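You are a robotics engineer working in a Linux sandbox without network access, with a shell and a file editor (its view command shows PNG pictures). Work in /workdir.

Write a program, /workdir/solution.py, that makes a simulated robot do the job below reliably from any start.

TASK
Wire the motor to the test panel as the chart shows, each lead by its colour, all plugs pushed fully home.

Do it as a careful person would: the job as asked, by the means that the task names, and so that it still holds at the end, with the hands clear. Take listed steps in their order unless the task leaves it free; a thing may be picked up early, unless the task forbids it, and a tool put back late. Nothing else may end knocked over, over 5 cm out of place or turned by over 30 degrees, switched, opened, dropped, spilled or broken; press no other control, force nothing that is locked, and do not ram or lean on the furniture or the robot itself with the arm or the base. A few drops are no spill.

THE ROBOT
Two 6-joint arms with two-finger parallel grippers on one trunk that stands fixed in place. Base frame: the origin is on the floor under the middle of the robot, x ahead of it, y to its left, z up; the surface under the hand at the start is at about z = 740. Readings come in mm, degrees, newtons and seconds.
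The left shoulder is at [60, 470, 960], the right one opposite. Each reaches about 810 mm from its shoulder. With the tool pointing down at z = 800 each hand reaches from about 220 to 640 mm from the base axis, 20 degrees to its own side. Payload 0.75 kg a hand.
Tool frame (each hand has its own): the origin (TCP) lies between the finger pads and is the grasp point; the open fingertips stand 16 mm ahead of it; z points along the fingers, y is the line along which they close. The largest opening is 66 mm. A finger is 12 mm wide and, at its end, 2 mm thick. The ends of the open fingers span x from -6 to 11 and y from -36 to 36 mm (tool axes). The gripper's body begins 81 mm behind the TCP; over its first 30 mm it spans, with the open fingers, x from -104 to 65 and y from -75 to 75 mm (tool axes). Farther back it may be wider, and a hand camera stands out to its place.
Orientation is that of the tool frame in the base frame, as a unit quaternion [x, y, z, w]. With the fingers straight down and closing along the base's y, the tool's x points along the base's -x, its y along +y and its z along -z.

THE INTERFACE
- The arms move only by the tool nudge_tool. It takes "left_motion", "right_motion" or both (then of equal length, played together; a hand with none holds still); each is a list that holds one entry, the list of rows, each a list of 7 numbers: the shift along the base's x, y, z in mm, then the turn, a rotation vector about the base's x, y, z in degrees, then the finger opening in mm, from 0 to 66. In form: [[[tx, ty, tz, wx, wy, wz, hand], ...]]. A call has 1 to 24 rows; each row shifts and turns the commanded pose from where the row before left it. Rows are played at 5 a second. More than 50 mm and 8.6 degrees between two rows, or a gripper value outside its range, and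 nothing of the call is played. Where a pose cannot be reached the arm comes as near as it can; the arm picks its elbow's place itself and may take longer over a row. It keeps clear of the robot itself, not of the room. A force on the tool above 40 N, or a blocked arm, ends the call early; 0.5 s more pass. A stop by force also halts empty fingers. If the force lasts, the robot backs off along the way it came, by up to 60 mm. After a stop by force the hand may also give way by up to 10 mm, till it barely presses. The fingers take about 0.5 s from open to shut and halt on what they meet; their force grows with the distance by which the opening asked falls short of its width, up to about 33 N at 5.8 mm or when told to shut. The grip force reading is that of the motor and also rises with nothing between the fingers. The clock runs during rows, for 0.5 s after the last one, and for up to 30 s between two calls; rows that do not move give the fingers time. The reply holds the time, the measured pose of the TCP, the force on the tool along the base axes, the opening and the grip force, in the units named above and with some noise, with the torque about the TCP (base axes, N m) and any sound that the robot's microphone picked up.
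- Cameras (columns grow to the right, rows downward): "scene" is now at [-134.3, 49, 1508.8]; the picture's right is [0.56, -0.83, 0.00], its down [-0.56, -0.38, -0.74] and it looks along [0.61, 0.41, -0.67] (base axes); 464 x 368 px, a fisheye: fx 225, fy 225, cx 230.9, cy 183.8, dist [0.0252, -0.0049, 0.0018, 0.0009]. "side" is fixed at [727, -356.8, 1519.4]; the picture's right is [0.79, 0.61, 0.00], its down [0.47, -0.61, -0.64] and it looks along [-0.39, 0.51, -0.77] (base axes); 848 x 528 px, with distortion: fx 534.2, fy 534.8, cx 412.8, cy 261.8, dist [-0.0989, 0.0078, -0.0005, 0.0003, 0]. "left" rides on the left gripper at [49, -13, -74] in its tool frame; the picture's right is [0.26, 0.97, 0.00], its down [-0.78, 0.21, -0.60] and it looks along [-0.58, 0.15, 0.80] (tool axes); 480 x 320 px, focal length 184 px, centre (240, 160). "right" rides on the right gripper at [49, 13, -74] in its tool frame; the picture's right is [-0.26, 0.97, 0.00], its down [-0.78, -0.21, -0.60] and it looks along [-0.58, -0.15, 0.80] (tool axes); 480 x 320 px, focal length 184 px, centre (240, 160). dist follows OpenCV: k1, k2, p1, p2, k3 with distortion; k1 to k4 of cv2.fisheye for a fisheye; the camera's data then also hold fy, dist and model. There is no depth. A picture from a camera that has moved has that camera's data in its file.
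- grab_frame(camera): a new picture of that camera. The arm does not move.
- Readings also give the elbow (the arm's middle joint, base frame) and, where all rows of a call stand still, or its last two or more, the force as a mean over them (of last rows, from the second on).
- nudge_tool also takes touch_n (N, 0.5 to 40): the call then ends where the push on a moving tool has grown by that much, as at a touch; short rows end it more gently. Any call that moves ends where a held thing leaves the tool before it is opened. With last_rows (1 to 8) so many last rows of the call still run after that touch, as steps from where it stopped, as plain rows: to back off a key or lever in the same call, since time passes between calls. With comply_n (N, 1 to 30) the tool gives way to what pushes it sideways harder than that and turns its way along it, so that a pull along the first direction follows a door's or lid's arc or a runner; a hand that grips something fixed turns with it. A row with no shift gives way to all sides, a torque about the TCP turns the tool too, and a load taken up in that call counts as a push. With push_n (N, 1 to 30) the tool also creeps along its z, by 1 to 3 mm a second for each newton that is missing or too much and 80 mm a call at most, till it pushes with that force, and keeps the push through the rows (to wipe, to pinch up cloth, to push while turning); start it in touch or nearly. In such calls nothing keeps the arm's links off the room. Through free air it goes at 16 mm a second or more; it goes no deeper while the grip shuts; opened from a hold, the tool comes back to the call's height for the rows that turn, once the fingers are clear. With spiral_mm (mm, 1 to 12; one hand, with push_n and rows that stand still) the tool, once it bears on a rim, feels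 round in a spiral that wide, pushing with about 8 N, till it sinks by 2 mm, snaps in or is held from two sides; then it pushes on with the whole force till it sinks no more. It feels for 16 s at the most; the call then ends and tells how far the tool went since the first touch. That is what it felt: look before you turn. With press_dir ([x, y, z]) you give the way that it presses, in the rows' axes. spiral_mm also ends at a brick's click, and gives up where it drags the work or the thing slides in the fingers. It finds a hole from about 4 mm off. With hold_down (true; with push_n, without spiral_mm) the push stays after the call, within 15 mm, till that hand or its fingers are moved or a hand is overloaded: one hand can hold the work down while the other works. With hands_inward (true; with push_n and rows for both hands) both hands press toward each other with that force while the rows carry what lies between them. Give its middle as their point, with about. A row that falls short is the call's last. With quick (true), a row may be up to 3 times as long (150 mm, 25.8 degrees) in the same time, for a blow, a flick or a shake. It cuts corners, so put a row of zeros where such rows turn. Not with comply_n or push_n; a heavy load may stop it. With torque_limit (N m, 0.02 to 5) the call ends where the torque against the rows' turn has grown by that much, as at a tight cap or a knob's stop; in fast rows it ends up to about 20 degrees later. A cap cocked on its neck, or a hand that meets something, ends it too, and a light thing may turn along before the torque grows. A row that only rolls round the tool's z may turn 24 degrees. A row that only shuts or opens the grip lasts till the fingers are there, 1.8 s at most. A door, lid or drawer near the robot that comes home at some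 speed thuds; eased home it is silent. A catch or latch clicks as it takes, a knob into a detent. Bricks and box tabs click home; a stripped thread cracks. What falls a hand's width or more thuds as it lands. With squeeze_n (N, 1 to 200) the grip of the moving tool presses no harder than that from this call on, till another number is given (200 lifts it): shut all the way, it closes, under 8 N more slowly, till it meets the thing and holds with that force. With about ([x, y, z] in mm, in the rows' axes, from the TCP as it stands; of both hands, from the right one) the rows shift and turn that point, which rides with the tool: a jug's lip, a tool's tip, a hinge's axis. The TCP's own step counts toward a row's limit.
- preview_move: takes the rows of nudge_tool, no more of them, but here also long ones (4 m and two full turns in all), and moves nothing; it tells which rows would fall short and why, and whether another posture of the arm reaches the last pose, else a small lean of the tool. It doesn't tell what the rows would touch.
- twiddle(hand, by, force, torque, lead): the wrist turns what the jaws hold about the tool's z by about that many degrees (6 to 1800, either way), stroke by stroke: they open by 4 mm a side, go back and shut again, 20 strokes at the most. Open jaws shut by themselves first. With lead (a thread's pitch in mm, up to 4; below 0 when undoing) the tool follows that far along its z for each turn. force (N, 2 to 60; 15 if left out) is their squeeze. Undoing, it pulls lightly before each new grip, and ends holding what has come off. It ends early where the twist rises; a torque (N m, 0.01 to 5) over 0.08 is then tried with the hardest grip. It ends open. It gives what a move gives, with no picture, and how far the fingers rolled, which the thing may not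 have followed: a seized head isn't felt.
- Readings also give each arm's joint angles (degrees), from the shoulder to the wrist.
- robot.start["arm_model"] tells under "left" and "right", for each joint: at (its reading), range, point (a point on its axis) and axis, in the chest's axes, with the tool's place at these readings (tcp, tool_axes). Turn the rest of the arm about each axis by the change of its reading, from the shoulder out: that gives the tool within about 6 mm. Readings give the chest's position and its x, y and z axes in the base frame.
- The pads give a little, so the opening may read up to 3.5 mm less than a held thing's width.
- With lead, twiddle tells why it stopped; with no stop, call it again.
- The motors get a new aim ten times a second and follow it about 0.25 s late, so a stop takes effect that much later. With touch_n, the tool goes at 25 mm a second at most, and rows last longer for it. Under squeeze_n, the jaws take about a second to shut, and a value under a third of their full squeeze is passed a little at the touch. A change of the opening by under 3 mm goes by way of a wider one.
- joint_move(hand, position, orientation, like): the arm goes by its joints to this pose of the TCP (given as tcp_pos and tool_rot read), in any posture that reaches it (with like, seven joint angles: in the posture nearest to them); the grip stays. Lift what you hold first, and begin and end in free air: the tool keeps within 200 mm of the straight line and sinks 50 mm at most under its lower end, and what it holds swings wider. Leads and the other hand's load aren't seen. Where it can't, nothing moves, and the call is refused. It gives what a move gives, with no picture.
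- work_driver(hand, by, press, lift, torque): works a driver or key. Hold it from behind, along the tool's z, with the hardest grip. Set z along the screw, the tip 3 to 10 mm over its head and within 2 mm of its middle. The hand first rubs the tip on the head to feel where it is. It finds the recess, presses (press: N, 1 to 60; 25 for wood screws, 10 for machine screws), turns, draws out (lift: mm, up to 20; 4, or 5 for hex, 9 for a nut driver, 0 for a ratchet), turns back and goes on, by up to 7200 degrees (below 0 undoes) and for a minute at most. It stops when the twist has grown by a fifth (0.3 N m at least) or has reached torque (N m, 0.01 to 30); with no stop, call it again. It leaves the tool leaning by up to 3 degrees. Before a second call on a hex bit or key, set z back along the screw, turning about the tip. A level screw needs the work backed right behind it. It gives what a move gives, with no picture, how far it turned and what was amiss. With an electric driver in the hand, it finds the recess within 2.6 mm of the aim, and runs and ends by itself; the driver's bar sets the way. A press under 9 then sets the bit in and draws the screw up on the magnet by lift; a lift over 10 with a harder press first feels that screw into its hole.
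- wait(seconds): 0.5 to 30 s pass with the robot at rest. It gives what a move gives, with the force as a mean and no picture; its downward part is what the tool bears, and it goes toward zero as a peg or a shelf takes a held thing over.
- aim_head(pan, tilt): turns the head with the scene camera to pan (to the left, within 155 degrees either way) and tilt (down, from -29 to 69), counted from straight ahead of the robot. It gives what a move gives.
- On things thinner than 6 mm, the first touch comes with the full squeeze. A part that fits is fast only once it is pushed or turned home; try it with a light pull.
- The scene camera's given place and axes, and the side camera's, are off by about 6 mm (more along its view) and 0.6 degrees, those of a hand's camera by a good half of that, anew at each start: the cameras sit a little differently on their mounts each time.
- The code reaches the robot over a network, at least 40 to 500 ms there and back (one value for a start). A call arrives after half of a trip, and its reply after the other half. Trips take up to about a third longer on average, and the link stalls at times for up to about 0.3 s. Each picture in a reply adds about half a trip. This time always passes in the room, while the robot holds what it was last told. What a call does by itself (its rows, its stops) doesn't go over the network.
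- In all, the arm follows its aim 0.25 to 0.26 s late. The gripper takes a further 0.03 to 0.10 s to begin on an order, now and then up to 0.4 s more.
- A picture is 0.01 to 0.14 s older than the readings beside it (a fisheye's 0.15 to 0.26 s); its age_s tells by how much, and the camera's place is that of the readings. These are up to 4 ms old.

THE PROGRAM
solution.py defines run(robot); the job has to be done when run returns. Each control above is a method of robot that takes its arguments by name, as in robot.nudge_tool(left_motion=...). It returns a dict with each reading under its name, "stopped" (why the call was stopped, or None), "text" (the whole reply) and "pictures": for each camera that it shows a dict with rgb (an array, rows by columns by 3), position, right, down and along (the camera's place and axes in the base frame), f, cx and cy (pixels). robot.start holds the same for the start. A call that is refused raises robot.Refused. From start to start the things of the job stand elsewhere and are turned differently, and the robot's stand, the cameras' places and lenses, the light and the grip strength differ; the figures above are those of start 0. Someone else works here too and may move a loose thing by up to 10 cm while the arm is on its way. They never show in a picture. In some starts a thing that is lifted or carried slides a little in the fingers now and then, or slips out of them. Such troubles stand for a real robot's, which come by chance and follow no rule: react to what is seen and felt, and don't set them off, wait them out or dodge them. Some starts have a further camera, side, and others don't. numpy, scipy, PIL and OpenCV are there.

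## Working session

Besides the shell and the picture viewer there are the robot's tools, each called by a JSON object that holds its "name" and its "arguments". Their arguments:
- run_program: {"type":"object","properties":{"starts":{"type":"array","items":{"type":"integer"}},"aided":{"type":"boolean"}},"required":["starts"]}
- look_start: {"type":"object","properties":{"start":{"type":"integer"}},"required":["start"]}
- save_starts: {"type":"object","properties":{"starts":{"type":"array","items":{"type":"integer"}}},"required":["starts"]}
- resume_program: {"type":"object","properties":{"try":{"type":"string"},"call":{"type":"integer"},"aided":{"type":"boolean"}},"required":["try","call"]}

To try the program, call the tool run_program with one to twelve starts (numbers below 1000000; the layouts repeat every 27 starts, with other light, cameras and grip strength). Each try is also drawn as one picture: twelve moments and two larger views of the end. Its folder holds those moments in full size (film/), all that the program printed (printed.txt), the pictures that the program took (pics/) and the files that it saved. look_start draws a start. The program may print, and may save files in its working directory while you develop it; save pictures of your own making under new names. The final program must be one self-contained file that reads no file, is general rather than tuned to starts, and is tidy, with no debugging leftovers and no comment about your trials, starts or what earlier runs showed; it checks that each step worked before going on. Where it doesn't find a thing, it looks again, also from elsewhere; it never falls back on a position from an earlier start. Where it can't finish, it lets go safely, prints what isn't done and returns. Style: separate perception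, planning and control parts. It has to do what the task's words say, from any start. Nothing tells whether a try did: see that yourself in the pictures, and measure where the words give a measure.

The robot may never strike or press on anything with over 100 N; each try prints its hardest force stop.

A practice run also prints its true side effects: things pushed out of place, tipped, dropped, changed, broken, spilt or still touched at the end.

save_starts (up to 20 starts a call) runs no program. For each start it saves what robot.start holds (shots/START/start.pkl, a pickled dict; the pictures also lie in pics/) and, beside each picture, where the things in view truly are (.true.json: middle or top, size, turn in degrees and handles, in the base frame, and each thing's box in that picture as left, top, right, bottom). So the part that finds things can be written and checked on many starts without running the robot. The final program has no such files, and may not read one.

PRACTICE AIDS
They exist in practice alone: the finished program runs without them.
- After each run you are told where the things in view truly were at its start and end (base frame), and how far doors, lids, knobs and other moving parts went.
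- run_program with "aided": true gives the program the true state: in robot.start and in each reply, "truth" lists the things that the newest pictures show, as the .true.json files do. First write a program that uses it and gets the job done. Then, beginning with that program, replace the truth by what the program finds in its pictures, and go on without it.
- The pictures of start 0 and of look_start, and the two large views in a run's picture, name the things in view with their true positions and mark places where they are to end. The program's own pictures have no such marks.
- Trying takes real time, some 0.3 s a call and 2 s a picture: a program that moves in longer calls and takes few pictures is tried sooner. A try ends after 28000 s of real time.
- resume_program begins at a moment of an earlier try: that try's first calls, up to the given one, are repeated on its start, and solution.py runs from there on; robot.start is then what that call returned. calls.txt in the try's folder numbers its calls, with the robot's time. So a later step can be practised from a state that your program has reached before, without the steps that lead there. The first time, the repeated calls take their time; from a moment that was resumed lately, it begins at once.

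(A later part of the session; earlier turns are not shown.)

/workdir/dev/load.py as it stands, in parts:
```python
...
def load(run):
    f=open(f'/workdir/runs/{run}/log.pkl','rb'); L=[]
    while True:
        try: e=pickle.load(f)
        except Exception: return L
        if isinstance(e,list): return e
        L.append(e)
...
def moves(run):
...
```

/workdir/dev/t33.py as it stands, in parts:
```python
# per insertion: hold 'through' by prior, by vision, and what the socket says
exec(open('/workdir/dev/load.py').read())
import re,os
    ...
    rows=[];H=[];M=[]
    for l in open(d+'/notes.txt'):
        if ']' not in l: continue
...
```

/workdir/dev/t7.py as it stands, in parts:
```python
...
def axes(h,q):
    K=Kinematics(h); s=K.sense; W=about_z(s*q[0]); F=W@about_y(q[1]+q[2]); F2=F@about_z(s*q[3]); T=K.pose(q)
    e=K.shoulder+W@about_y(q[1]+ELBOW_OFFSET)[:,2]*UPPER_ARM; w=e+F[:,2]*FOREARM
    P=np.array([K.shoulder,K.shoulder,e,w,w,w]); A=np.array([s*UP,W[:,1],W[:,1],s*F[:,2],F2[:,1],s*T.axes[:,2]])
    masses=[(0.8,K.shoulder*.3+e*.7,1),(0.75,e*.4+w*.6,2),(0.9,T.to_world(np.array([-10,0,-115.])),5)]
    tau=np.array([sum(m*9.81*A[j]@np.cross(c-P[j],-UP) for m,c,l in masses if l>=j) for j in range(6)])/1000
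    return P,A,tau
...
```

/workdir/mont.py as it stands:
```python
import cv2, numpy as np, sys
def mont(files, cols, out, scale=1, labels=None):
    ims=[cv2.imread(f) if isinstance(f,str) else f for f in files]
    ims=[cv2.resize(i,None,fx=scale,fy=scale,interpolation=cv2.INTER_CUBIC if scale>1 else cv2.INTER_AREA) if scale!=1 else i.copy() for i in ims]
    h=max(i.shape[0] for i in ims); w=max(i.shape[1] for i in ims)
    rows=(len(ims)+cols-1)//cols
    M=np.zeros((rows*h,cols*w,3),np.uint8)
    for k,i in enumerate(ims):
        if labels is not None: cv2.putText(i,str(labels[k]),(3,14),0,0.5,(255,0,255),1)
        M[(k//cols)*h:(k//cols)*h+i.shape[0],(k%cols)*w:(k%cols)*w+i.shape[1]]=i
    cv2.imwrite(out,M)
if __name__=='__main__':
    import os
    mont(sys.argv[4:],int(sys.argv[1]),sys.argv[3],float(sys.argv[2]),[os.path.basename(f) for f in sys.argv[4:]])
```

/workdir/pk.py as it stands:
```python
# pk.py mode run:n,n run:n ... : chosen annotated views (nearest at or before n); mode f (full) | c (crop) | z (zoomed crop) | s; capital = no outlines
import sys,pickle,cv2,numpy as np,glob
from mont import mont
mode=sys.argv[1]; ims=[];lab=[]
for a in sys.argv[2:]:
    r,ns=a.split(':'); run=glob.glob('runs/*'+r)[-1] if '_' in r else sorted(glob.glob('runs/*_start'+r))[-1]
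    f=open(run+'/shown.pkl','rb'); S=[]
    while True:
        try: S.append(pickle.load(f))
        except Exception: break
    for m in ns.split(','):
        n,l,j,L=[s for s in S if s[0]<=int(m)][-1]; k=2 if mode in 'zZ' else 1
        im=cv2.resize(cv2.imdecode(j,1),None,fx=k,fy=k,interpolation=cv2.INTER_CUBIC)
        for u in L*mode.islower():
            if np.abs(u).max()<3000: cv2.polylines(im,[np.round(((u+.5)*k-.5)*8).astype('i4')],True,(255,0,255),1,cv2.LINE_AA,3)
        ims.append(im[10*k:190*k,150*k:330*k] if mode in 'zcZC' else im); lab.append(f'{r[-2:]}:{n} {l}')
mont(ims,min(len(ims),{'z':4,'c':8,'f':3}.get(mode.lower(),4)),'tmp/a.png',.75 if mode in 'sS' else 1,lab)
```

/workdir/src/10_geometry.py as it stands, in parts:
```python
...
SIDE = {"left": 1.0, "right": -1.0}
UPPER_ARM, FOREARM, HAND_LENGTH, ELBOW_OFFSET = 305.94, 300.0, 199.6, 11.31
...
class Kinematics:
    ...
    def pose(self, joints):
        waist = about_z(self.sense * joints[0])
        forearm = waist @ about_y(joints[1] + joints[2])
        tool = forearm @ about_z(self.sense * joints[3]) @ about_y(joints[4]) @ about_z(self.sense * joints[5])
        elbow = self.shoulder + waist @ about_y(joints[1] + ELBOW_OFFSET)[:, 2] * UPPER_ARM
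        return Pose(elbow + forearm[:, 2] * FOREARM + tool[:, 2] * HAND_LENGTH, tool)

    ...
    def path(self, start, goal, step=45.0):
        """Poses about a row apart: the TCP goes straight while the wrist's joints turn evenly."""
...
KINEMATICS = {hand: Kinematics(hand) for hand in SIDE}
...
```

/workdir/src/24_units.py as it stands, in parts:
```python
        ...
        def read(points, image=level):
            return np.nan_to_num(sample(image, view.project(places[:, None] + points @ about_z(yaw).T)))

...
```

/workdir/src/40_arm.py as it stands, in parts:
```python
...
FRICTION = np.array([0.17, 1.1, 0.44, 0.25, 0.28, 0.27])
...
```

View /workdir/tmp/a.png

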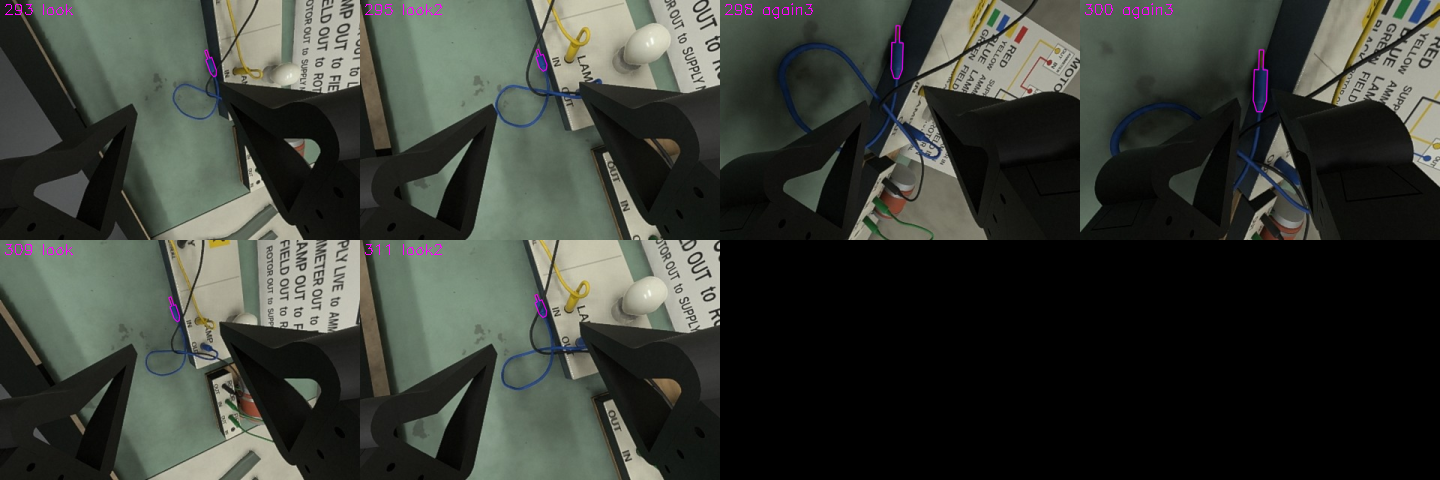

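```bash
cd /workdir && cat > dev/t34.py <<'E'
exec(open('/workdir/dev/load.py').read())
import os
R=[]
for d in sorted(glob.glob('/workdir/runs/014_start*')):
    run=os.path.basename(d); ns={int(l[1:l.index(' ')]) for l in open(d+'/notes.txt') if ' arrive [' in l}
    for m in moves(run):
        if m['i'] in ns and len(m['Q'])>4:
            K=KINEMATICS[m['h']]; q=m['qi']; way=np.sign(m['Q'][-1]-m['Q'][-4])
            R.append((int(run[-1]),SIDE[m['h']],q,way,m['Q'][-1]-q))
pickle.dump(R,open('/workdir/tmp/arr.pkl','wb'))
E
python3 dev/t34.py; cat > dev/t35.py <<'E'
exec(open('/workdir/dev/load.py').read())
R=pickle.load(open('/workdir/tmp/arr.pkl','rb'))
def feats(side,q):
    K=KINEMATICS['left' if side>0 else 'right']
    def H(q):
        p=K.pose(q); w=p.at-p.axes[:,2]*HAND_LENGTH; e=np.cos(np.radians(q[1]+ELBOW_OFFSET))
        return np.array([e,np.cos(np.radians(q[1]+q[2])),p.axes[2,2],p.axes[2,0]])
    return np.array([(H(q)-H(q+d*.1))*573 for d in np.eye(6)])
F=np.array([feats(r[1],r[2]) for r in R]); W=np.array([r[3] for r in R]); Y=np.array([r[4] for r in R]); S=np.array([r[0]*2+(r[1]>0) for r in R])
print(len(R))
for j in range(6):
    use={0:[],1:[0,1,2],2:[1,2],3:[2,3],4:[2,3],5:[3]}[j]; f=F[:,j][:,use]
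    A=np.column_stack([f,W[:,j]]); c=np.linalg.lstsq(A,Y[:,j],rcond=None)[0]; e=Y[:,j]-A@c
    sag=f@c[:-1]; A2=np.column_stack([f,W[:,j],W[:,j]*np.abs(sag)]); c2=np.linalg.lstsq(A2,Y[:,j],rcond=None)[0]; e2=Y[:,j]-A2@c2
    print(j,'raw sd %.2f'%(Y[:,j]-W[:,j]*FRICTION[j]).std(),c,'sd %.2f'%e.std(),c2,'sd %.2f'%e2.std(),'way+ %.2f'%(W[:,j]>0).mean(),'\n   ',np.array([e2[S==s].mean() for s in np.unique(S)]),'within %.2f'%np.mean([e2[S==s].std() for s in np.unique(S)]))
E
python3 dev/t35.py; python3 - <<'E'
exec(open('/workdir/dev/load.py').read())
for m in moves('014_start1'):
    if 299<=m['i']<=305: print(m['i'],m['pose'].at,m['sent'].at,m['qi'],m['r']['right_width'])
E
python3 pk.py z 0:251 6:229,251,307
```

```text
458
0 raw sd 0.94 [0.2] sd 0.94 [0.2 0. ] sd 0.94 way+ 0.82 
    [-0.09  0.09  2.59 -0.03  0.16  0.2   0.06  0.21 -0.08  0.18  0.4   0.49  0.36  0.1   0.02  0.45] within 0.49
1 raw sd 0.72 [-1.67  0.13 -0.33  2.21] sd 0.68 [-0.43  0.03 -0.08  2.21 -0.75] sd 0.68 way+ 1.00 
    [ 0.13 -0.74 -1.22 -0.11 -0.17  0.12  0.06  0.22 -0.18  0.27  0.45  0.47  0.26 -0.14  0.07 -0.06] within 0.44
2 raw sd 1.41 [-1.03 -0.7   0.32] sd 1.34 [-1.03 -0.71  0.08  0.25] sd 1.34 way+ 0.52 
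    [ 0.57  0.93 -2.49 -0.15  0.29 -0.02  0.16  0.82  0.24 -0.52 -0.75 -0.06  0.73 -0.06  0.21  0.4 ] within 0.92
3 raw sd 3.00 [ 1.46 -3.07  0.79] sd 2.76 [ 1.41 -3.05  0.85 -0.06] sd 2.76 way+ 0.27 
    [ 0.34  0.5   2.15  0.19 -0.36  0.14 -0.19 -0.43  0.36  0.15  0.19  0.35 -0.1   0.6   0.08 -0.25] within 2.01
4 raw sd 3.69 [ 0.22  1.49 -0.12] sd 3.64 [ 0.59  2.47  0.41 -1.34] sd 3.62 way+ 0.22 
    [ 0.4  -0.17 10.06  0.53  0.27 -0.01  0.15 -0.39  0.41  0.81  0.68  0.62 -0.05  0.23  0.58  0.28] within 1.90
5 raw sd 26.40 [53.98 -0.06] sd 24.82 [19.06 -2.83  0.9 ] sd 24.53 way+ 0.77 
    [  0.07   1.75 -23.31  -3.76   0.13  -2.25  -1.54   4.27  -1.22  -1.58  -0.6   -6.28   1.13  -1.81   2.46  -3.28] within 13.60
299 [408.7  97.3 780.4] [414.23  98.97 776.57] [ 66.13  60.01  55.52 -44.44  39.7  146.77] 25.6
301 [413.9  97.  775.7] [419.59  98.3  772.2 ] [ 65.69  61.35  53.55 -43.49  40.43 145.37] 17.6
302 [422.9 106.  762.3] [429.78 106.62 758.18] [ 65.19  66.14  46.39 -41.34  41.73 142.34] 17.3
303 [422.9 107.8 760.2] [431.1  107.71 756.35] [ 65.23  66.76  45.54 -41.12  41.73 142.06] 17.3
304 [418.  111.4 760.4] [431.1  107.71 756.35] [ 65.7   66.91  45.14 -40.7   41.94 141.96] 0.0
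305 [423.1 107.9 759.1] [431.1  107.71 756.35] [ 65.26  67.09  45.1  -41.16  42.01 142.54] 17.9
```

View /workdir/tmp/a.png

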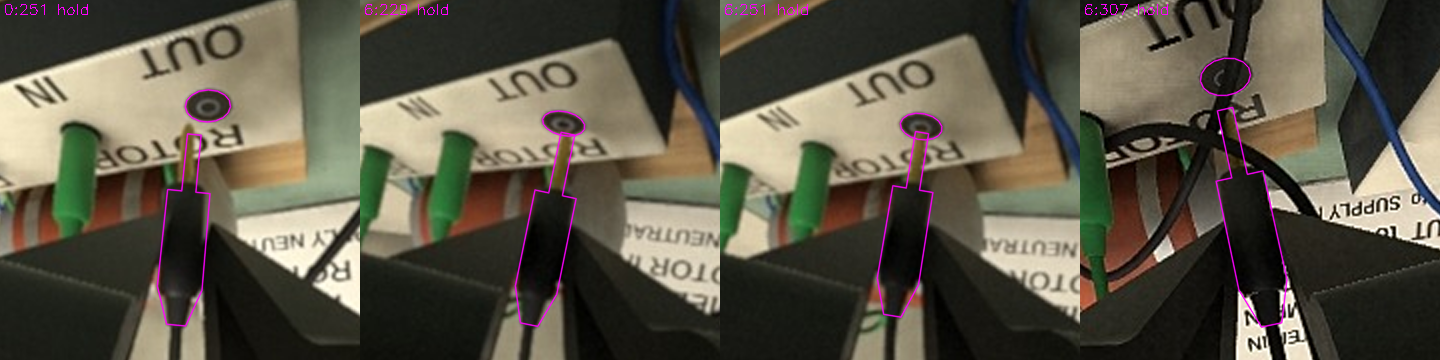

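```bash
cd /workdir && ls && wc -l src/* && cat build.sh && cat src/10_geometry.py src/20_view.py
```

```text
__pycache__
bak
build.sh
dev
ev.sh
mont.py
nt.sh
pics
pk.py
runs
sh.py
shots
solution.py
src
start0
tmp
v.sh
  211 src/10_geometry.py
   56 src/20_view.py
   70 src/21_edges.py
   88 src/22_hand.py
  157 src/24_units.py
  293 src/26_plugs.py
   92 src/28_bench.py
  262 src/30_planning.py
  142 src/40_arm.py
   54 src/42_insertion.py
  407 src/50_task.py
 1832 total
#!/bin/bash
# build.sh [sim-time limit] [extra dev file]: dev build with logging wrapper
cat src/*.py $2 dev/wrap.py > solution.py; echo "LIMIT = ${1:-1200}" >> solution.py; python3 -m py_compile solution.py && wc -l solution.py
"""Wires a motor to its test panel with five coloured leads.

Each plug is taken at a slant, so that the hand's camera sees its pin, stood upright over its
socket, lined up by sight and pushed until it snaps home.  Lengths are in mm, angles in degrees.
"""
import itertools
import re
from dataclasses import dataclass

import cv2
import numpy as np
from scipy.spatial.transform import Rotation

# ======================================================================================
# The job and its things
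# ======================================================================================

CHART = {
    "red": ("SUPPLY LIVE", "AMMETER IN"),
    "yellow": ("AMMETER OUT", "LAMP IN"),
    "blue": ("LAMP OUT", "FIELD IN"),
    "green": ("FIELD OUT", "ROTOR IN"),
    "black": ("ROTOR OUT", "SUPPLY NEUTRAL"),
}
COLOUR_OF = {socket: colour for colour, sockets in CHART.items() for socket in sockets}
TABLE_Z = 740.0
DECK_HEIGHT = 43.0            # the faces that carry the sockets, over the table
DECK_Z = TABLE_Z + DECK_HEIGHT
DECK_FRONT = -25.0            # their front edge, from the row of sockets
RING_RADIUS, RING_HEIGHT = 6.6, 1.0
PIN_LENGTH, PIN_RADIUS = 18.0, 2.0
BODY_END, BODY_RADIUS = 48.0, 6.0     # places on a plug are counted back from the pin's tip
BODY_MIDDLE, PLUG_LENGTH = 33.0, 56.0
PANEL_LABEL = (46, -45, 0), (103, 45, 0)


# ======================================================================================
# Geometry and kinematics
# ======================================================================================

UP = np.array([0.0, 0.0, 1.0])
SIDE = {"left": 1.0, "right": -1.0}
UPPER_ARM, FOREARM, HAND_LENGTH, ELBOW_OFFSET = 305.94, 300.0, 199.6, 11.31
JOINT_LOW = np.array([-175.0, -104.0, 2.0, -175.0, 6.0, -175.0])      # the wrist stays bent one way
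JOINT_HIGH = np.array([175.0, 70.0, 178.0, 175.0, 126.0, 175.0])


def about_z(angle):
    c, s = np.cos(np.radians(angle)), np.sin(np.radians(angle))
    return np.array([[c, -s, 0], [s, c, 0], [0, 0, 1]])


def about_y(angle):
    c, s = np.cos(np.radians(angle)), np.sin(np.radians(angle))
    return np.array([[c, 0, s], [0, 1, 0], [-s, 0, c]])


def turn(vector):
    return Rotation.from_rotvec(vector, degrees=True).as_matrix()


def turn_between(start, end):
    """The rotation vector that takes one orientation to another."""
    return Rotation.from_matrix(end @ start.T).as_rotvec(degrees=True)


def unit(vectors):
    return vectors / np.maximum(np.linalg.norm(vectors, axis=-1, keepdims=True), 1e-9)


def angle_between(a, b):
    return np.degrees(np.arccos(np.clip(np.sum(a * b, axis=-1), -1, 1)))


def swing(a, b):
    """The smallest rotation that takes direction a to direction b."""
    return turn(unit(np.cross(a, b)) * angle_between(a, b))


def heading_of(vector):
    return np.degrees(np.arctan2(vector[1], vector[0]))


def wrap(angle):
    return (angle + 180) % 360 - 180


def leaning(heading, lean):
    """The tool with its camera side towards heading, its fingers swung that way from straight down."""
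    return about_z(heading) @ about_y(-lean) @ np.diag([1.0, -1.0, -1.0])


@dataclass
class Pose:
    at: np.ndarray
    axes: np.ndarray

    def to_world(self, points):
        return points @ self.axes.T + self.at

    def to_local(self, points):
        return (points - self.at) @ self.axes

    def carry(self, local):
        return Pose(self.to_world(local.at), self.axes @ local.axes)

    def inverse(self):
        return Pose(-self.at @ self.axes, self.axes.T)

    def step_to(self, other):
        """The shift and the rotation vector, in one array, that lead to another pose."""
        return np.concatenate([other.at - self.at, turn_between(self.axes, other.axes)])

    def shifted(self, by):
        return Pose(self.at + by, self.axes)

    def turned(self, rotation, pivot):
        return Pose(pivot + rotation @ (self.at - pivot), rotation @ self.axes)


class Kinematics:
    """One arm: waist, shoulder, elbow, and a wrist whose three axes meet."""

    def __init__(self, hand):
        self.sense = -SIDE[hand]
        self.shoulder = np.array([60.0, 470.0 * SIDE[hand], 960.0])

    def pose(self, joints):
        waist = about_z(self.sense * joints[0])
        forearm = waist @ about_y(joints[1] + joints[2])
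        tool = forearm @ about_z(self.sense * joints[3]) @ about_y(joints[4]) @ about_z(self.sense * joints[5])
        elbow = self.shoulder + waist @ about_y(joints[1] + ELBOW_OFFSET)[:, 2] * UPPER_ARM
        return Pose(elbow + forearm[:, 2] * FOREARM + tool[:, 2] * HAND_LENGTH, tool)

    def _reach(self, target, end):
        """Waist, shoulder and elbow that bring a point fixed to the forearm as near as can be to the target."""
        x, y, z = target - self.shoulder
        out, lower = np.sqrt(max(x * x + y * y - end[1] ** 2, 1.0)), np.hypot(end[0], end[2])
        span = np.clip(np.hypot(out, z), abs(UPPER_ARM - lower) + 1, UPPER_ARM + lower - 0.5)
        rise = np.arccos((UPPER_ARM ** 2 + span ** 2 - lower ** 2) / (2 * UPPER_ARM * span))
        fall = np.arccos((lower ** 2 + span ** 2 - UPPER_ARM ** 2) / (2 * lower * span))
        waist = np.degrees(np.arctan2(y, x) - np.arctan2(end[1], out))
        shoulder = np.degrees(np.arctan2(out, z) - rise) - ELBOW_OFFSET
        elbow = np.degrees(rise + fall - np.arctan2(end[0], end[2])) + ELBOW_OFFSET
        return [self.sense * waist, shoulder, elbow]

    def joints(self, pose):
        arm = self._reach(pose.at - pose.axes[:, 2] * HAND_LENGTH, UP * FOREARM)
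        rest = (about_z(self.sense * arm[0]) @ about_y(arm[1] + arm[2])).T @ pose.axes
        wrist = np.degrees([self.sense * np.arctan2(rest[1, 2], rest[0, 2]), np.arccos(np.clip(rest[2, 2], -1, 1)),
                            self.sense * np.arctan2(rest[2, 1], -rest[2, 0])])
        return np.concatenate([arm, wrist])

    def joints_with_wrist(self, position, wrist):
        hand = about_z(self.sense * wrist[0]) @ about_y(wrist[1])[:, 2]
        return np.concatenate([self._reach(position, UP * FOREARM + hand * HAND_LENGTH), wrist])

    def forearm(self, pose):
        """Points along the middle of the forearm."""
        joints = self.joints(pose)
        way = about_z(self.sense * joints[0]) @ about_y(joints[1] + joints[2])[:, 2]
        return pose.at - pose.axes[:, 2] * HAND_LENGTH - np.outer([0, 100, 200], way)

    def leeway(self, pose):
        """Degrees left to the nearest joint limit, a straight elbow counting as one; below 0 out of reach."""
        joints = self.joints(pose)
        return min((joints - JOINT_LOW).min(), (JOINT_HIGH - joints).min(), (joints[2] - 22) / 2)

    def path(self, start, goal, step=45.0):
        """Poses about a row apart: the TCP goes straight while the wrist's joints turn evenly."""
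        first, last = self.joints(start)[3:], self.joints(goal)[3:]

        def poses(count):
            return [self.pose(self.joints_with_wrist(start.at + (goal.at - start.at) * part, first + (last - first) * part))
                    for part in np.arange(1, count) / count] + [goal]
        rough = poses(6)
        sharpest = max(np.linalg.norm(turn_between(a.axes, b.axes)) for a, b in zip([start] + rough, rough))
        return poses(int(max(np.linalg.norm(goal.at - start.at) / step, np.abs(last - first).max() / 14, sharpest * 0.75)) + 1)


KINEMATICS = {hand: Kinematics(hand) for hand in SIDE}


@dataclass
class Unit:
    """The panel or the motor.  Its frame lies amid its sockets, x to the rear, y along the row."""
    name: str
    length: float
    depth: float
    sockets: dict             # name: y
    parts: list               # boxes that stand on or behind the deck: (lowest, highest corner)
    pose: Pose = None

    def socket(self, name):
        return self.pose.to_world(np.array([0.0, self.sockets[name], RING_HEIGHT]))

    @property
    def deck(self):
        return (DECK_FRONT, -self.length / 2, -DECK_HEIGHT), (DECK_FRONT + self.depth, self.length / 2, 0)


def make_panel():
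    sockets = {"AMMETER OUT": 205, "AMMETER IN": 155, "SUPPLY LIVE": 25, "SUPPLY NEUTRAL": -25, "LAMP IN": -150, "LAMP OUT": -200}
    meter, lamp = ((37, 143, 0), (97, 216, 12)), ((50, -197, 0), (94, -153, 66))
    return Unit("panel", 489.5, 129.3, sockets, [meter, lamp])


def make_motor():
    sockets = {"ROTOR OUT": 69, "ROTOR IN": 25, "FIELD OUT": -25, "FIELD IN": -69}
    board, drum = ((-30, -96, -43), (118, 96, -31)), ((34, -90, -32), (112, 58, 46))
    return Unit("motor", 190, 50, sockets, [board, drum])


# ======================================================================================
# Perception: pictures
# ======================================================================================

def soft_step(values, middle, width):
    return np.clip(0.5 + (values - middle) / width, 0, 1)


def sample(image, pixels):
    """Bilinear values of an image at an array of (column, row); not a number outside it."""
    flat = np.ascontiguousarray(pixels, np.float32).reshape(-1, 2)
    padded = np.zeros((-(-len(flat) // 1024) * 1024, 2), np.float32)
    padded[:len(flat)] = flat
    values = cv2.remap(image, padded.reshape(-1, 1024, 2), None, cv2.INTER_LINEAR,
                       borderMode=cv2.BORDER_CONSTANT, borderValue=(np.nan,) * 4)
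    return values.reshape(-1, *image.shape[2:])[:len(flat)].reshape(pixels.shape[:-1] + image.shape[2:])


def fill_hull(mask, pixels):
    cv2.fillConvexPoly(mask, cv2.convexHull(np.clip(pixels * 4, -2e4, 2e4).astype(np.int32)), 1, shift=2)


class View:
    """A picture and the pose of its camera, whose axes are right, down and along."""

    def __init__(self, picture):
        self.rgb = np.asarray(picture["rgb"], np.float32)
        self.grey = self.rgb.mean(axis=2)
        self.camera = Pose(np.array(picture["position"], float),
                           np.array([picture["right"], picture["down"], picture["along"]], float).T)
        self.focal = float(picture["f"])
        self.centre = np.array([picture["cx"], picture["cy"]], float) - 0.5
        self.fisheye = picture["dist"] if picture.get("model") == "fisheye" else None

    def project(self, points, camera=None):
        local = (camera or self.camera).to_local(points)
        plane = local[..., :2] / np.maximum(local[..., 2:], 1e-3)
        if self.fisheye is not None:
            radius = np.maximum(np.linalg.norm(plane, axis=-1, keepdims=True), 1e-9)
            angle = np.arctan(radius)
            plane = plane / radius * angle * np.polyval([*self.fisheye[::-1], 1], angle ** 2)
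        return plane * self.focal + self.centre

    def rays(self, pixels):
        plane = (np.asarray(pixels, float) - self.centre) / self.focal
        return unit(np.concatenate([plane, np.ones_like(plane[..., :1])], axis=-1)) @ self.camera.axes.T

    def on_level(self, pixels, height):
        rays = self.rays(pixels)
        return self.camera.at + rays * (height - self.camera.at[2]) / np.minimum(rays[..., 2:], -1e-3)


def grid(xs, ys, zs):
    return np.array(list(itertools.product(xs, ys, zs)), float)
```

```bash
cd /workdir && cat src/21_edges.py src/22_hand.py
```

```text
@dataclass
class Edges:
    """Points on the outlines of a model, with the way each outline runs and the side that is the brighter."""
    points: np.ndarray
    along: np.ndarray
    bright: np.ndarray

    def __add__(self, other):
        return Edges(*(np.concatenate(pair) for pair in zip(vars(self).values(), vars(other).values())))

    def __getitem__(self, chosen):
        return Edges(self.points[chosen], self.along[chosen], self.bright[chosen])

    def placed(self, pose):
        return Edges(pose.to_world(self.points), self.along @ pose.axes.T, self.bright @ pose.axes.T)


def straight_edge(start, end, bright, spacing):
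    start, end = np.array(start, float), np.array(end, float)
    count = max(2, round(np.linalg.norm(end - start) / spacing))
    points = start + (end - start) * ((np.arange(count) + 0.5) / count)[:, None]
    return Edges(points, np.tile(unit(end - start), (count, 1)), np.tile(np.array(bright, float), (count, 1)))


def round_edge(centre, radius, count):
    out = np.array([about_z(angle)[:, 0] for angle in np.arange(count) * 360 / count])
    return Edges(centre + out * radius, np.cross(UP, out), out)


def find_edges(image, pixels, normals, reach):
    """Where along each normal, within reach, the image brightens most steeply: (offset, steepness)."""
    steps = np.arange(-reach - 1.5, reach + 1.51, 0.5)
    profile = sample(image, pixels[:, None] + normals[:, None] * steps[:, None])
    rise = np.nan_to_num(profile[:, 4:] - profile[:, :-4])
    peaks = (rise[:, 1:-1] >= rise[:, :-2]) & (rise[:, 1:-1] > rise[:, 2:])
    best = (peaks * rise[:, 1:-1] * (1 - 0.4 * (steps[3:-3] / reach) ** 2)).argmax(axis=1)
    rows = np.arange(len(best))
    before, top, after = (rise[rows, best + k] for k in range(3))
    offsets = steps[3:-3][best] + np.clip(0.25 * (after - before) / (2 * top - before - after + 1e-6), -0.25, 0.25)
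    return offsets, top * peaks[rows, best] / (np.nan_to_num(profile[rows, best + 5]) + 20)


def align_camera(view, image, edges, prior, spread, reaches, start=None):
    """Moves a camera until the model's edges fall on those of the image.

    spread is the covariance of the prior's shift and turn.  Gives the camera, how well each edge point
    agrees, from 0 to 1, and the covariance that is left.
    """
    camera, stiffness = start or prior, np.linalg.inv(spread)
    for reach in reaches:
        pixels = view.project(edges.points, camera)
        normals = unit(view.project(edges.points + 0.1 * edges.along, camera) - pixels)[:, ::-1] * [1, -1]
        towards = view.project(edges.points + 0.1 * edges.bright, camera) - pixels
        normals *= np.sign(np.sum(normals * towards, axis=1, keepdims=True))
        offsets, steepness = find_edges(image, pixels, normals, reach)
        local = camera.to_local(edges.points)
        depth = np.maximum(local[:, 2:], 1.0)
        slope = np.hstack([normals, -np.sum(normals * local[:, :2], axis=1, keepdims=True) / depth])
        slope = slope * view.focal / depth @ camera.axes.T
        jacobian = np.hstack([-slope, np.radians(np.cross(slope, edges.points - camera.at))])
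        strayed = prior.step_to(camera)
        change, clear = np.zeros(6), soft_step(steepness, 0.08, 0.08)
        for tolerance in (reach, reach / 2, reach / 3):
            agreement = clear / (1 + ((offsets - jacobian @ change) / tolerance) ** 2) ** 2
            weighted = jacobian.T * agreement / (0.4 * reach) ** 2
            change = np.linalg.solve(weighted @ jacobian + stiffness, weighted @ offsets - stiffness @ strayed)
        camera = Pose(camera.at + change[:3], turn(change[3:]) @ camera.axes)
    return camera, agreement, np.linalg.inv(weighted @ jacobian + stiffness)


# ======================================================================================
# Perception: the hand's own fingers
# ======================================================================================

# A finger in tool axes, y counted outward from its pad.
FINGER_BACK = (8.4, 2.05, 16.0), (16.65, 20.0, -25.0)
FINGER_EDGE = (-1.3, 0.0, 16.0), (-25.3, 6.7, -50.0)
FINGER_BLADE = [(8.4, 0, 16), (8.4, 2, 16), (-1.3, 0, 16), (19.7, 26.6, -40), (19.7, 5, -40), (-26, 6.7, -52)]
FINGER_ROOT = [(x, y, z) for x, z in ((16, -32), (23, -39), (27.5, -46), (27, -52), (20, -70), (-26, -52), (-24, -70))
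               for y in (5.5, 27)]
PINCH = np.array([3.4, 0.0, 12.0])        # the middle of the patch by which the pads hold a plug
MOUNT_SPREAD = np.diag(np.square([3.5, 3.5, 3.5, 0.3, 0.3, 0.3]))


def on_finger(points, side, width):
    return (np.array(points, float) + [0, width / 2, 0]) * [1, side, 1]


def nominal_mount(hand):
    """The hand's camera in tool axes."""
    along = unit(np.array([-0.5763, 0.1524 * SIDE[hand], 0.8029]))
    right = unit(np.cross(along, UP))
    return Pose(np.array([48.5, -12.9 * SIDE[hand], -74.05]), np.array([right, np.cross(along, right), along]).T)


def fit_mount(hand, views):
    """Where the camera truly sits on the hand, from the outline of the fingers in views of one opening."""
    image, width = np.mean([view.grey for view in views], axis=0), np.mean([view.width for view in views])
    outlines = [straight_edge(*on_finger(line, side, width), bright, 3.0)[1:last]
                for side in (1, -1)
                for line, bright, last in ((FINGER_BACK, (1, side, 1), 11), (FINGER_EDGE, (0, -side, 0), 22))]
    edges, nominal = sum(outlines[1:], outlines[0]), nominal_mount(hand)
    fits = [align_camera(views[0], image, edges, nominal, MOUNT_SPREAD, (12, 8, 4, 2, 1.5, 1.5), nominal.shifted(by))
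            for by in grid([-4, 0, 4], [-3, 0, 3], [-3, 3])]
    return max(fits, key=lambda fit: fit[1].sum())[0]


class HandErrors:
    """How far a hand and its camera truly are from where the robot reads them."""

    # The offsets of the six joints, the shift of the shoulder, and the turn of the camera about the fingertips.
    SPREAD = np.array([1.0, 0.4, 0.6, 2.5, 1.5, 3.0, 1.2, 1.5, 2.0, 0.25, 0.25, 0.25])

    def __init__(self, hand):
        self.kinematics, self.values, self.fitted_mount = KINEMATICS[hand], np.zeros(12), nominal_mount(hand)

    def true_pose(self, reading, change=0.0):
        values = self.values + change
        return self.kinematics.pose(self.kinematics.joints(reading) + values[:6]).shifted(values[6:9])

    def reading_of(self, pose):
        return self.kinematics.pose(self.kinematics.joints(pose.shifted(-self.values[6:9])) - self.values[:6])

    def mount(self, change=0.0):
        return self.fitted_mount.turned(turn((self.values + change)[9:]), np.zeros(3))


class HandView(View):
    """A view from a hand; once it is placed, tool and camera are where they are believed to truly be."""

    def __init__(self, picture, hand, width):
        super().__init__(picture)
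        self.hand, self.width, self.colours, self.maps = hand, width, {}, {}
        self.mount = nominal_mount(hand)
        self.tool = self.reading = self.camera.carry(self.mount.inverse())
        self.fingers = None

    def place(self, errors):
        self.tool, self.mount = errors.true_pose(self.reading), errors.mount()
        self.camera, fingers = self.tool.carry(self.mount), np.zeros(self.grey.shape, np.uint8)
        for part, side in itertools.product((FINGER_BLADE, FINGER_ROOT), (1, -1)):
            fill_hull(fingers, self.project(on_finger(part, side, self.width), self.mount))
        self.fingers = cv2.dilate(fingers, np.ones((3, 3), np.uint8)) > 0

    def masked(self, image):
        image = image.astype(np.float32)
        image[self.fingers] = np.nan
        return image

    def cover(self, points):
        """The pixels that a convex body covers, even where it reaches behind the camera."""
        between = np.concatenate([np.linspace(a, b, 25) for a, b in itertools.combinations(points, 2)])
        between, mask = between[self.camera.to_local(between)[:, 2] > 10], np.zeros(self.grey.shape, np.uint8)
        if len(between):
            fill_hull(mask, self.project(between))
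        return mask > 0
```

```bash
cd /workdir && cat src/24_units.py
```

```text
# ======================================================================================
# Perception: the panel and the motor
# ======================================================================================

def search_unit(view, thing):
    """Finds a unit in a wide view by its pale deck, dark front and coloured part: (score, pose)."""
    red, green, blue = np.log(view.rgb + 8).transpose(2, 0, 1)
    level = np.log(view.grey + 8)
    if thing.name == "panel":
        tint, mark = soft_step((red + green) / 2 - blue, 0.7, 0.5), grid([58, 82], [-30, 0, 30], [0])
    else:
        tint, mark = soft_step(red - green, 0.5, 0.4), grid([52, 70], [-15, 0, 15], [40])
    half = thing.length / 2
    front, rear, high, low = (grid([DECK_FRONT + x], np.linspace(8 - half, half - 8, 12), [z])
                              for x, z in ((9, 0), (thing.depth - 12, 0), (0, -10), (0, -24)))
    inner, outer = (grid([-12, 12], [step - half, half - step], [0]) for step in (7, -7))

    def score(places, yaw):
        def read(points, image=level):
            return np.nan_to_num(sample(image, view.project(places[:, None] + points @ about_z(yaw).T)))

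        def contrast(pale, dark, least):
            return soft_step(read(pale) - read(dark), least, 2 * least).mean(axis=1)
        return (contrast(front, high, 0.7) + contrast(rear, high, 0.7) + contrast(front, low, 0.7)
                + contrast(inner, outer, 0.2) + 2 * read(mark, tint).mean(axis=1)) / 6

    def best(places, yaws):
        scores = np.array([score(places, yaw) for yaw in yaws])
        i, j = np.unravel_index(scores.argmax(), scores.shape)
        return scores[i, j], places[j], yaws[i]

    places = grid(np.arange(300, 800, 8), np.arange(-600, 600, 8), [DECK_Z])
    near_tint = cv2.dilate(tint, np.ones((15, 15), np.uint8))
    places = places[sample(near_tint, view.project(places + mark.mean(axis=0))) > 0.5]
    if not len(places):
        return 0.0, None
    _, place, yaw = best(places, np.arange(-42, 43, 3 if thing.name == "panel" else 6))
    found, place, yaw = best(place + grid(np.arange(-8, 9, 2), np.arange(-10, 11, 2), [0]), yaw + np.arange(-5, 5.1, 0.5))
    return found, Pose(place, about_z(yaw))


def unit_edges(thing, eye, free):
    """The outlines of a unit that can show from an eye point: the deck's, and the rings of the free sockets."""
    (front, right, floor), (rear, left, _) = thing.deck
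    edges = (straight_edge((front, left, 0), (front, right, 0), (1, 0, 0), 5)
             + straight_edge((rear, left, 0), (rear, right, 0), (-1, 0, 0), 12)
             + straight_edge((front, left, 0), (rear, left, 0), (0, -1, 0), 6)
             + straight_edge((front, right, 0), (rear, right, 0), (0, 1, 0), 6))
    if thing.name == "panel" and thing.pose.to_local(eye)[0] < front - 25:
        edges += straight_edge((front, left, floor), (front, right, floor), (-1, 0, 0), 12)
    rings = [round_edge(np.array([0.0, y, RING_HEIGHT]), RING_RADIUS, 20) for name, y in thing.sockets.items() if name in free]
    return sum(rings, edges).placed(thing.pose), len(edges.points)


def ring_candidates(view, thing):
    """Places on the deck's level, near the row of sockets, that look like a dark ring on a pale face."""
    xs, ys = np.arange(-45.0, 46), np.arange(-thing.length / 2 - 25, thing.length / 2 + 26)
    places = thing.pose.to_world(grid(xs, ys, [RING_HEIGHT])).reshape(len(xs), len(ys), 3)
    flat = sample(view.masked(np.log(view.rgb[..., 0] + 20)), view.project(places))
    radius = np.hypot(*np.mgrid[-11:12, -11:12])
    dark, pale = (radius > 3.5) & (radius < 5.8), (radius > 7.5) & (radius < 10.5)
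    seen = cv2.filter2D(np.isfinite(flat).astype(np.float32), -1, dark / dark.sum()) > 0.99
    flat = np.nan_to_num(flat, nan=5.0)
    inside, outside = (cv2.filter2D(flat, -1, part / part.sum()) for part in (dark, pale))
    uneven = cv2.filter2D(flat ** 2, -1, dark / dark.sum()) - inside ** 2
    score = seen * (outside - inside) / (np.sqrt(np.maximum(uneven, 0)) + 0.15)
    rows, columns = np.nonzero((score >= cv2.dilate(score, np.ones((13, 13)))) & (score > 0.7))
    return places[rows, columns][np.argsort(-score[rows, columns])[:6]]


@dataclass
class UnitFit:
    camera: Pose              # where the camera truly is, if the unit stands where it is thought to
    spread: np.ndarray
    rings: dict               # socket: how much of its ring shows, from 0 to 1
    support: float            # the number of edge points that agree
    in_view: int              # and of those that might

    @property
    def good(self):
        return self.support > max(36, 0.4 * self.in_view) and max(self.rings.values(), default=1) > 0.4


def fit_unit(view, thing, free, spread):
    """Lines the model of a unit up with a hand's view of it; None where too little of it is in view."""
    edges, straight = unit_edges(thing, view.camera.at, free)
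    image, names = view.masked(view.rgb[..., 0]), [name for name in thing.sockets if name in free]
    in_view = np.isfinite(sample(image, view.project(edges.points))).sum()
    if in_view < 36:
        return None
    starts = [np.zeros(3)]
    for place, name in itertools.product(ring_candidates(view, thing), names):
        by = thing.socket(name) - place
        if by @ np.linalg.solve(spread[:3, :3], by) < 36 and min(np.linalg.norm(by - old) for old in starts) > 2:
            starts.append(by)

    def merit(fit):
        strayed = view.camera.step_to(fit[0])
        return fit[1].sum() + fit[1][straight:].sum() - strayed @ np.linalg.solve(spread, strayed) / 2

    schedules = (12, 8, 5, 3, 2, 1.5, 1.5), (5, 5, 5, 3, 3, 2, 1.5, 1.5), (2.5, 2, 2, 1.5, 1.5)
    camera, agreement, left = max((align_camera(view, image, edges, view.camera, spread, reaches, view.camera.shifted(by))
                                   for by in starts for reaches in schedules), key=merit)
    shown = np.isfinite(sample(image, view.project(edges.points, camera)))
    rings = {name: agrees.mean() for name, agrees, seen
             in zip(names, agreement[straight:].reshape(-1, 20), shown[straight:].reshape(-1, 20)) if seen.mean() > 0.7}
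    return UnitFit(camera, left, rings, agreement.sum(), shown.sum())


class Calibration:
    """A Kalman filter over where the units stand and over the errors of both hands."""

    SLOTS = {"panel": slice(0, 3), "motor": slice(3, 6), "left": slice(6, 18), "right": slice(18, 30)}
    PLAY = np.array([0.15, 0.15, 0.18, 0.4, 0.3, 0.4])        # of each joint, anew in each view

    def __init__(self):
        self.errors = {hand: HandErrors(hand) for hand in SIDE}
        self.covariance = np.diag(np.concatenate([np.ones(6), HandErrors.SPREAD, HandErrors.SPREAD]) ** 2)

    def doubt(self, thing, shift, twist):
        slot = self.SLOTS[thing.name]
        self.covariance[slot, slot] += np.diag(np.square([shift, shift, twist]))

    def observe(self, view, thing, free):
        """Fits a unit in a view; a good fit improves the filter and places the view exactly."""
        errors = self.errors[view.hand]
        view.place(errors)
        by_error = np.array([view.camera.step_to(errors.true_pose(view.reading, nudge).carry(errors.mount(nudge))) * 10
                             for nudge in np.eye(12) / 10]).T
        effect = np.zeros((6, len(self.covariance)))
        effect[:, self.SLOTS[view.hand]] = by_error
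        effect[:, self.SLOTS[thing.name]] = -np.array(
            [*np.eye(6)[:2], [*np.radians(np.cross(UP, view.camera.at - thing.pose.at)), *UP]]).T
        noise = by_error[:, :6] * self.PLAY ** 2 @ by_error[:, :6].T + np.diag(np.square([0.5, 0.5, 0.5, 0.1, 0.1, 0.1]))
        before = self.covariance.copy()
        for wider, shift in ((1, 0.5), (10, 0.5), (1, 10))[:3 if thing.name == "motor" else 2]:
            if thing.name == "motor":
                self.doubt(thing, shift, shift / 2)
            spread = effect @ self.covariance @ effect.T + wider * noise
            fit = fit_unit(view, thing, free, spread)
            if not fit or fit.good:
                break
        if not (fit and fit.good):
            self.covariance = before
        else:
            gain = self.covariance @ effect.T @ np.linalg.inv(spread)
            change = gain @ view.camera.step_to(fit.camera)
            self.covariance -= gain @ (spread - fit.spread) @ gain.T
            errors.values += change[self.SLOTS[view.hand]]
            relative = thing.pose.inverse().carry(fit.camera)
            x, y, yaw = change[self.SLOTS[thing.name]]
            thing.pose = Pose(thing.pose.at + [x, y, 0], about_z(yaw) @ thing.pose.axes)
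            view.camera, view.mount = thing.pose.carry(relative), errors.mount()
            view.tool = view.camera.carry(view.mount.inverse())
        return fit
```

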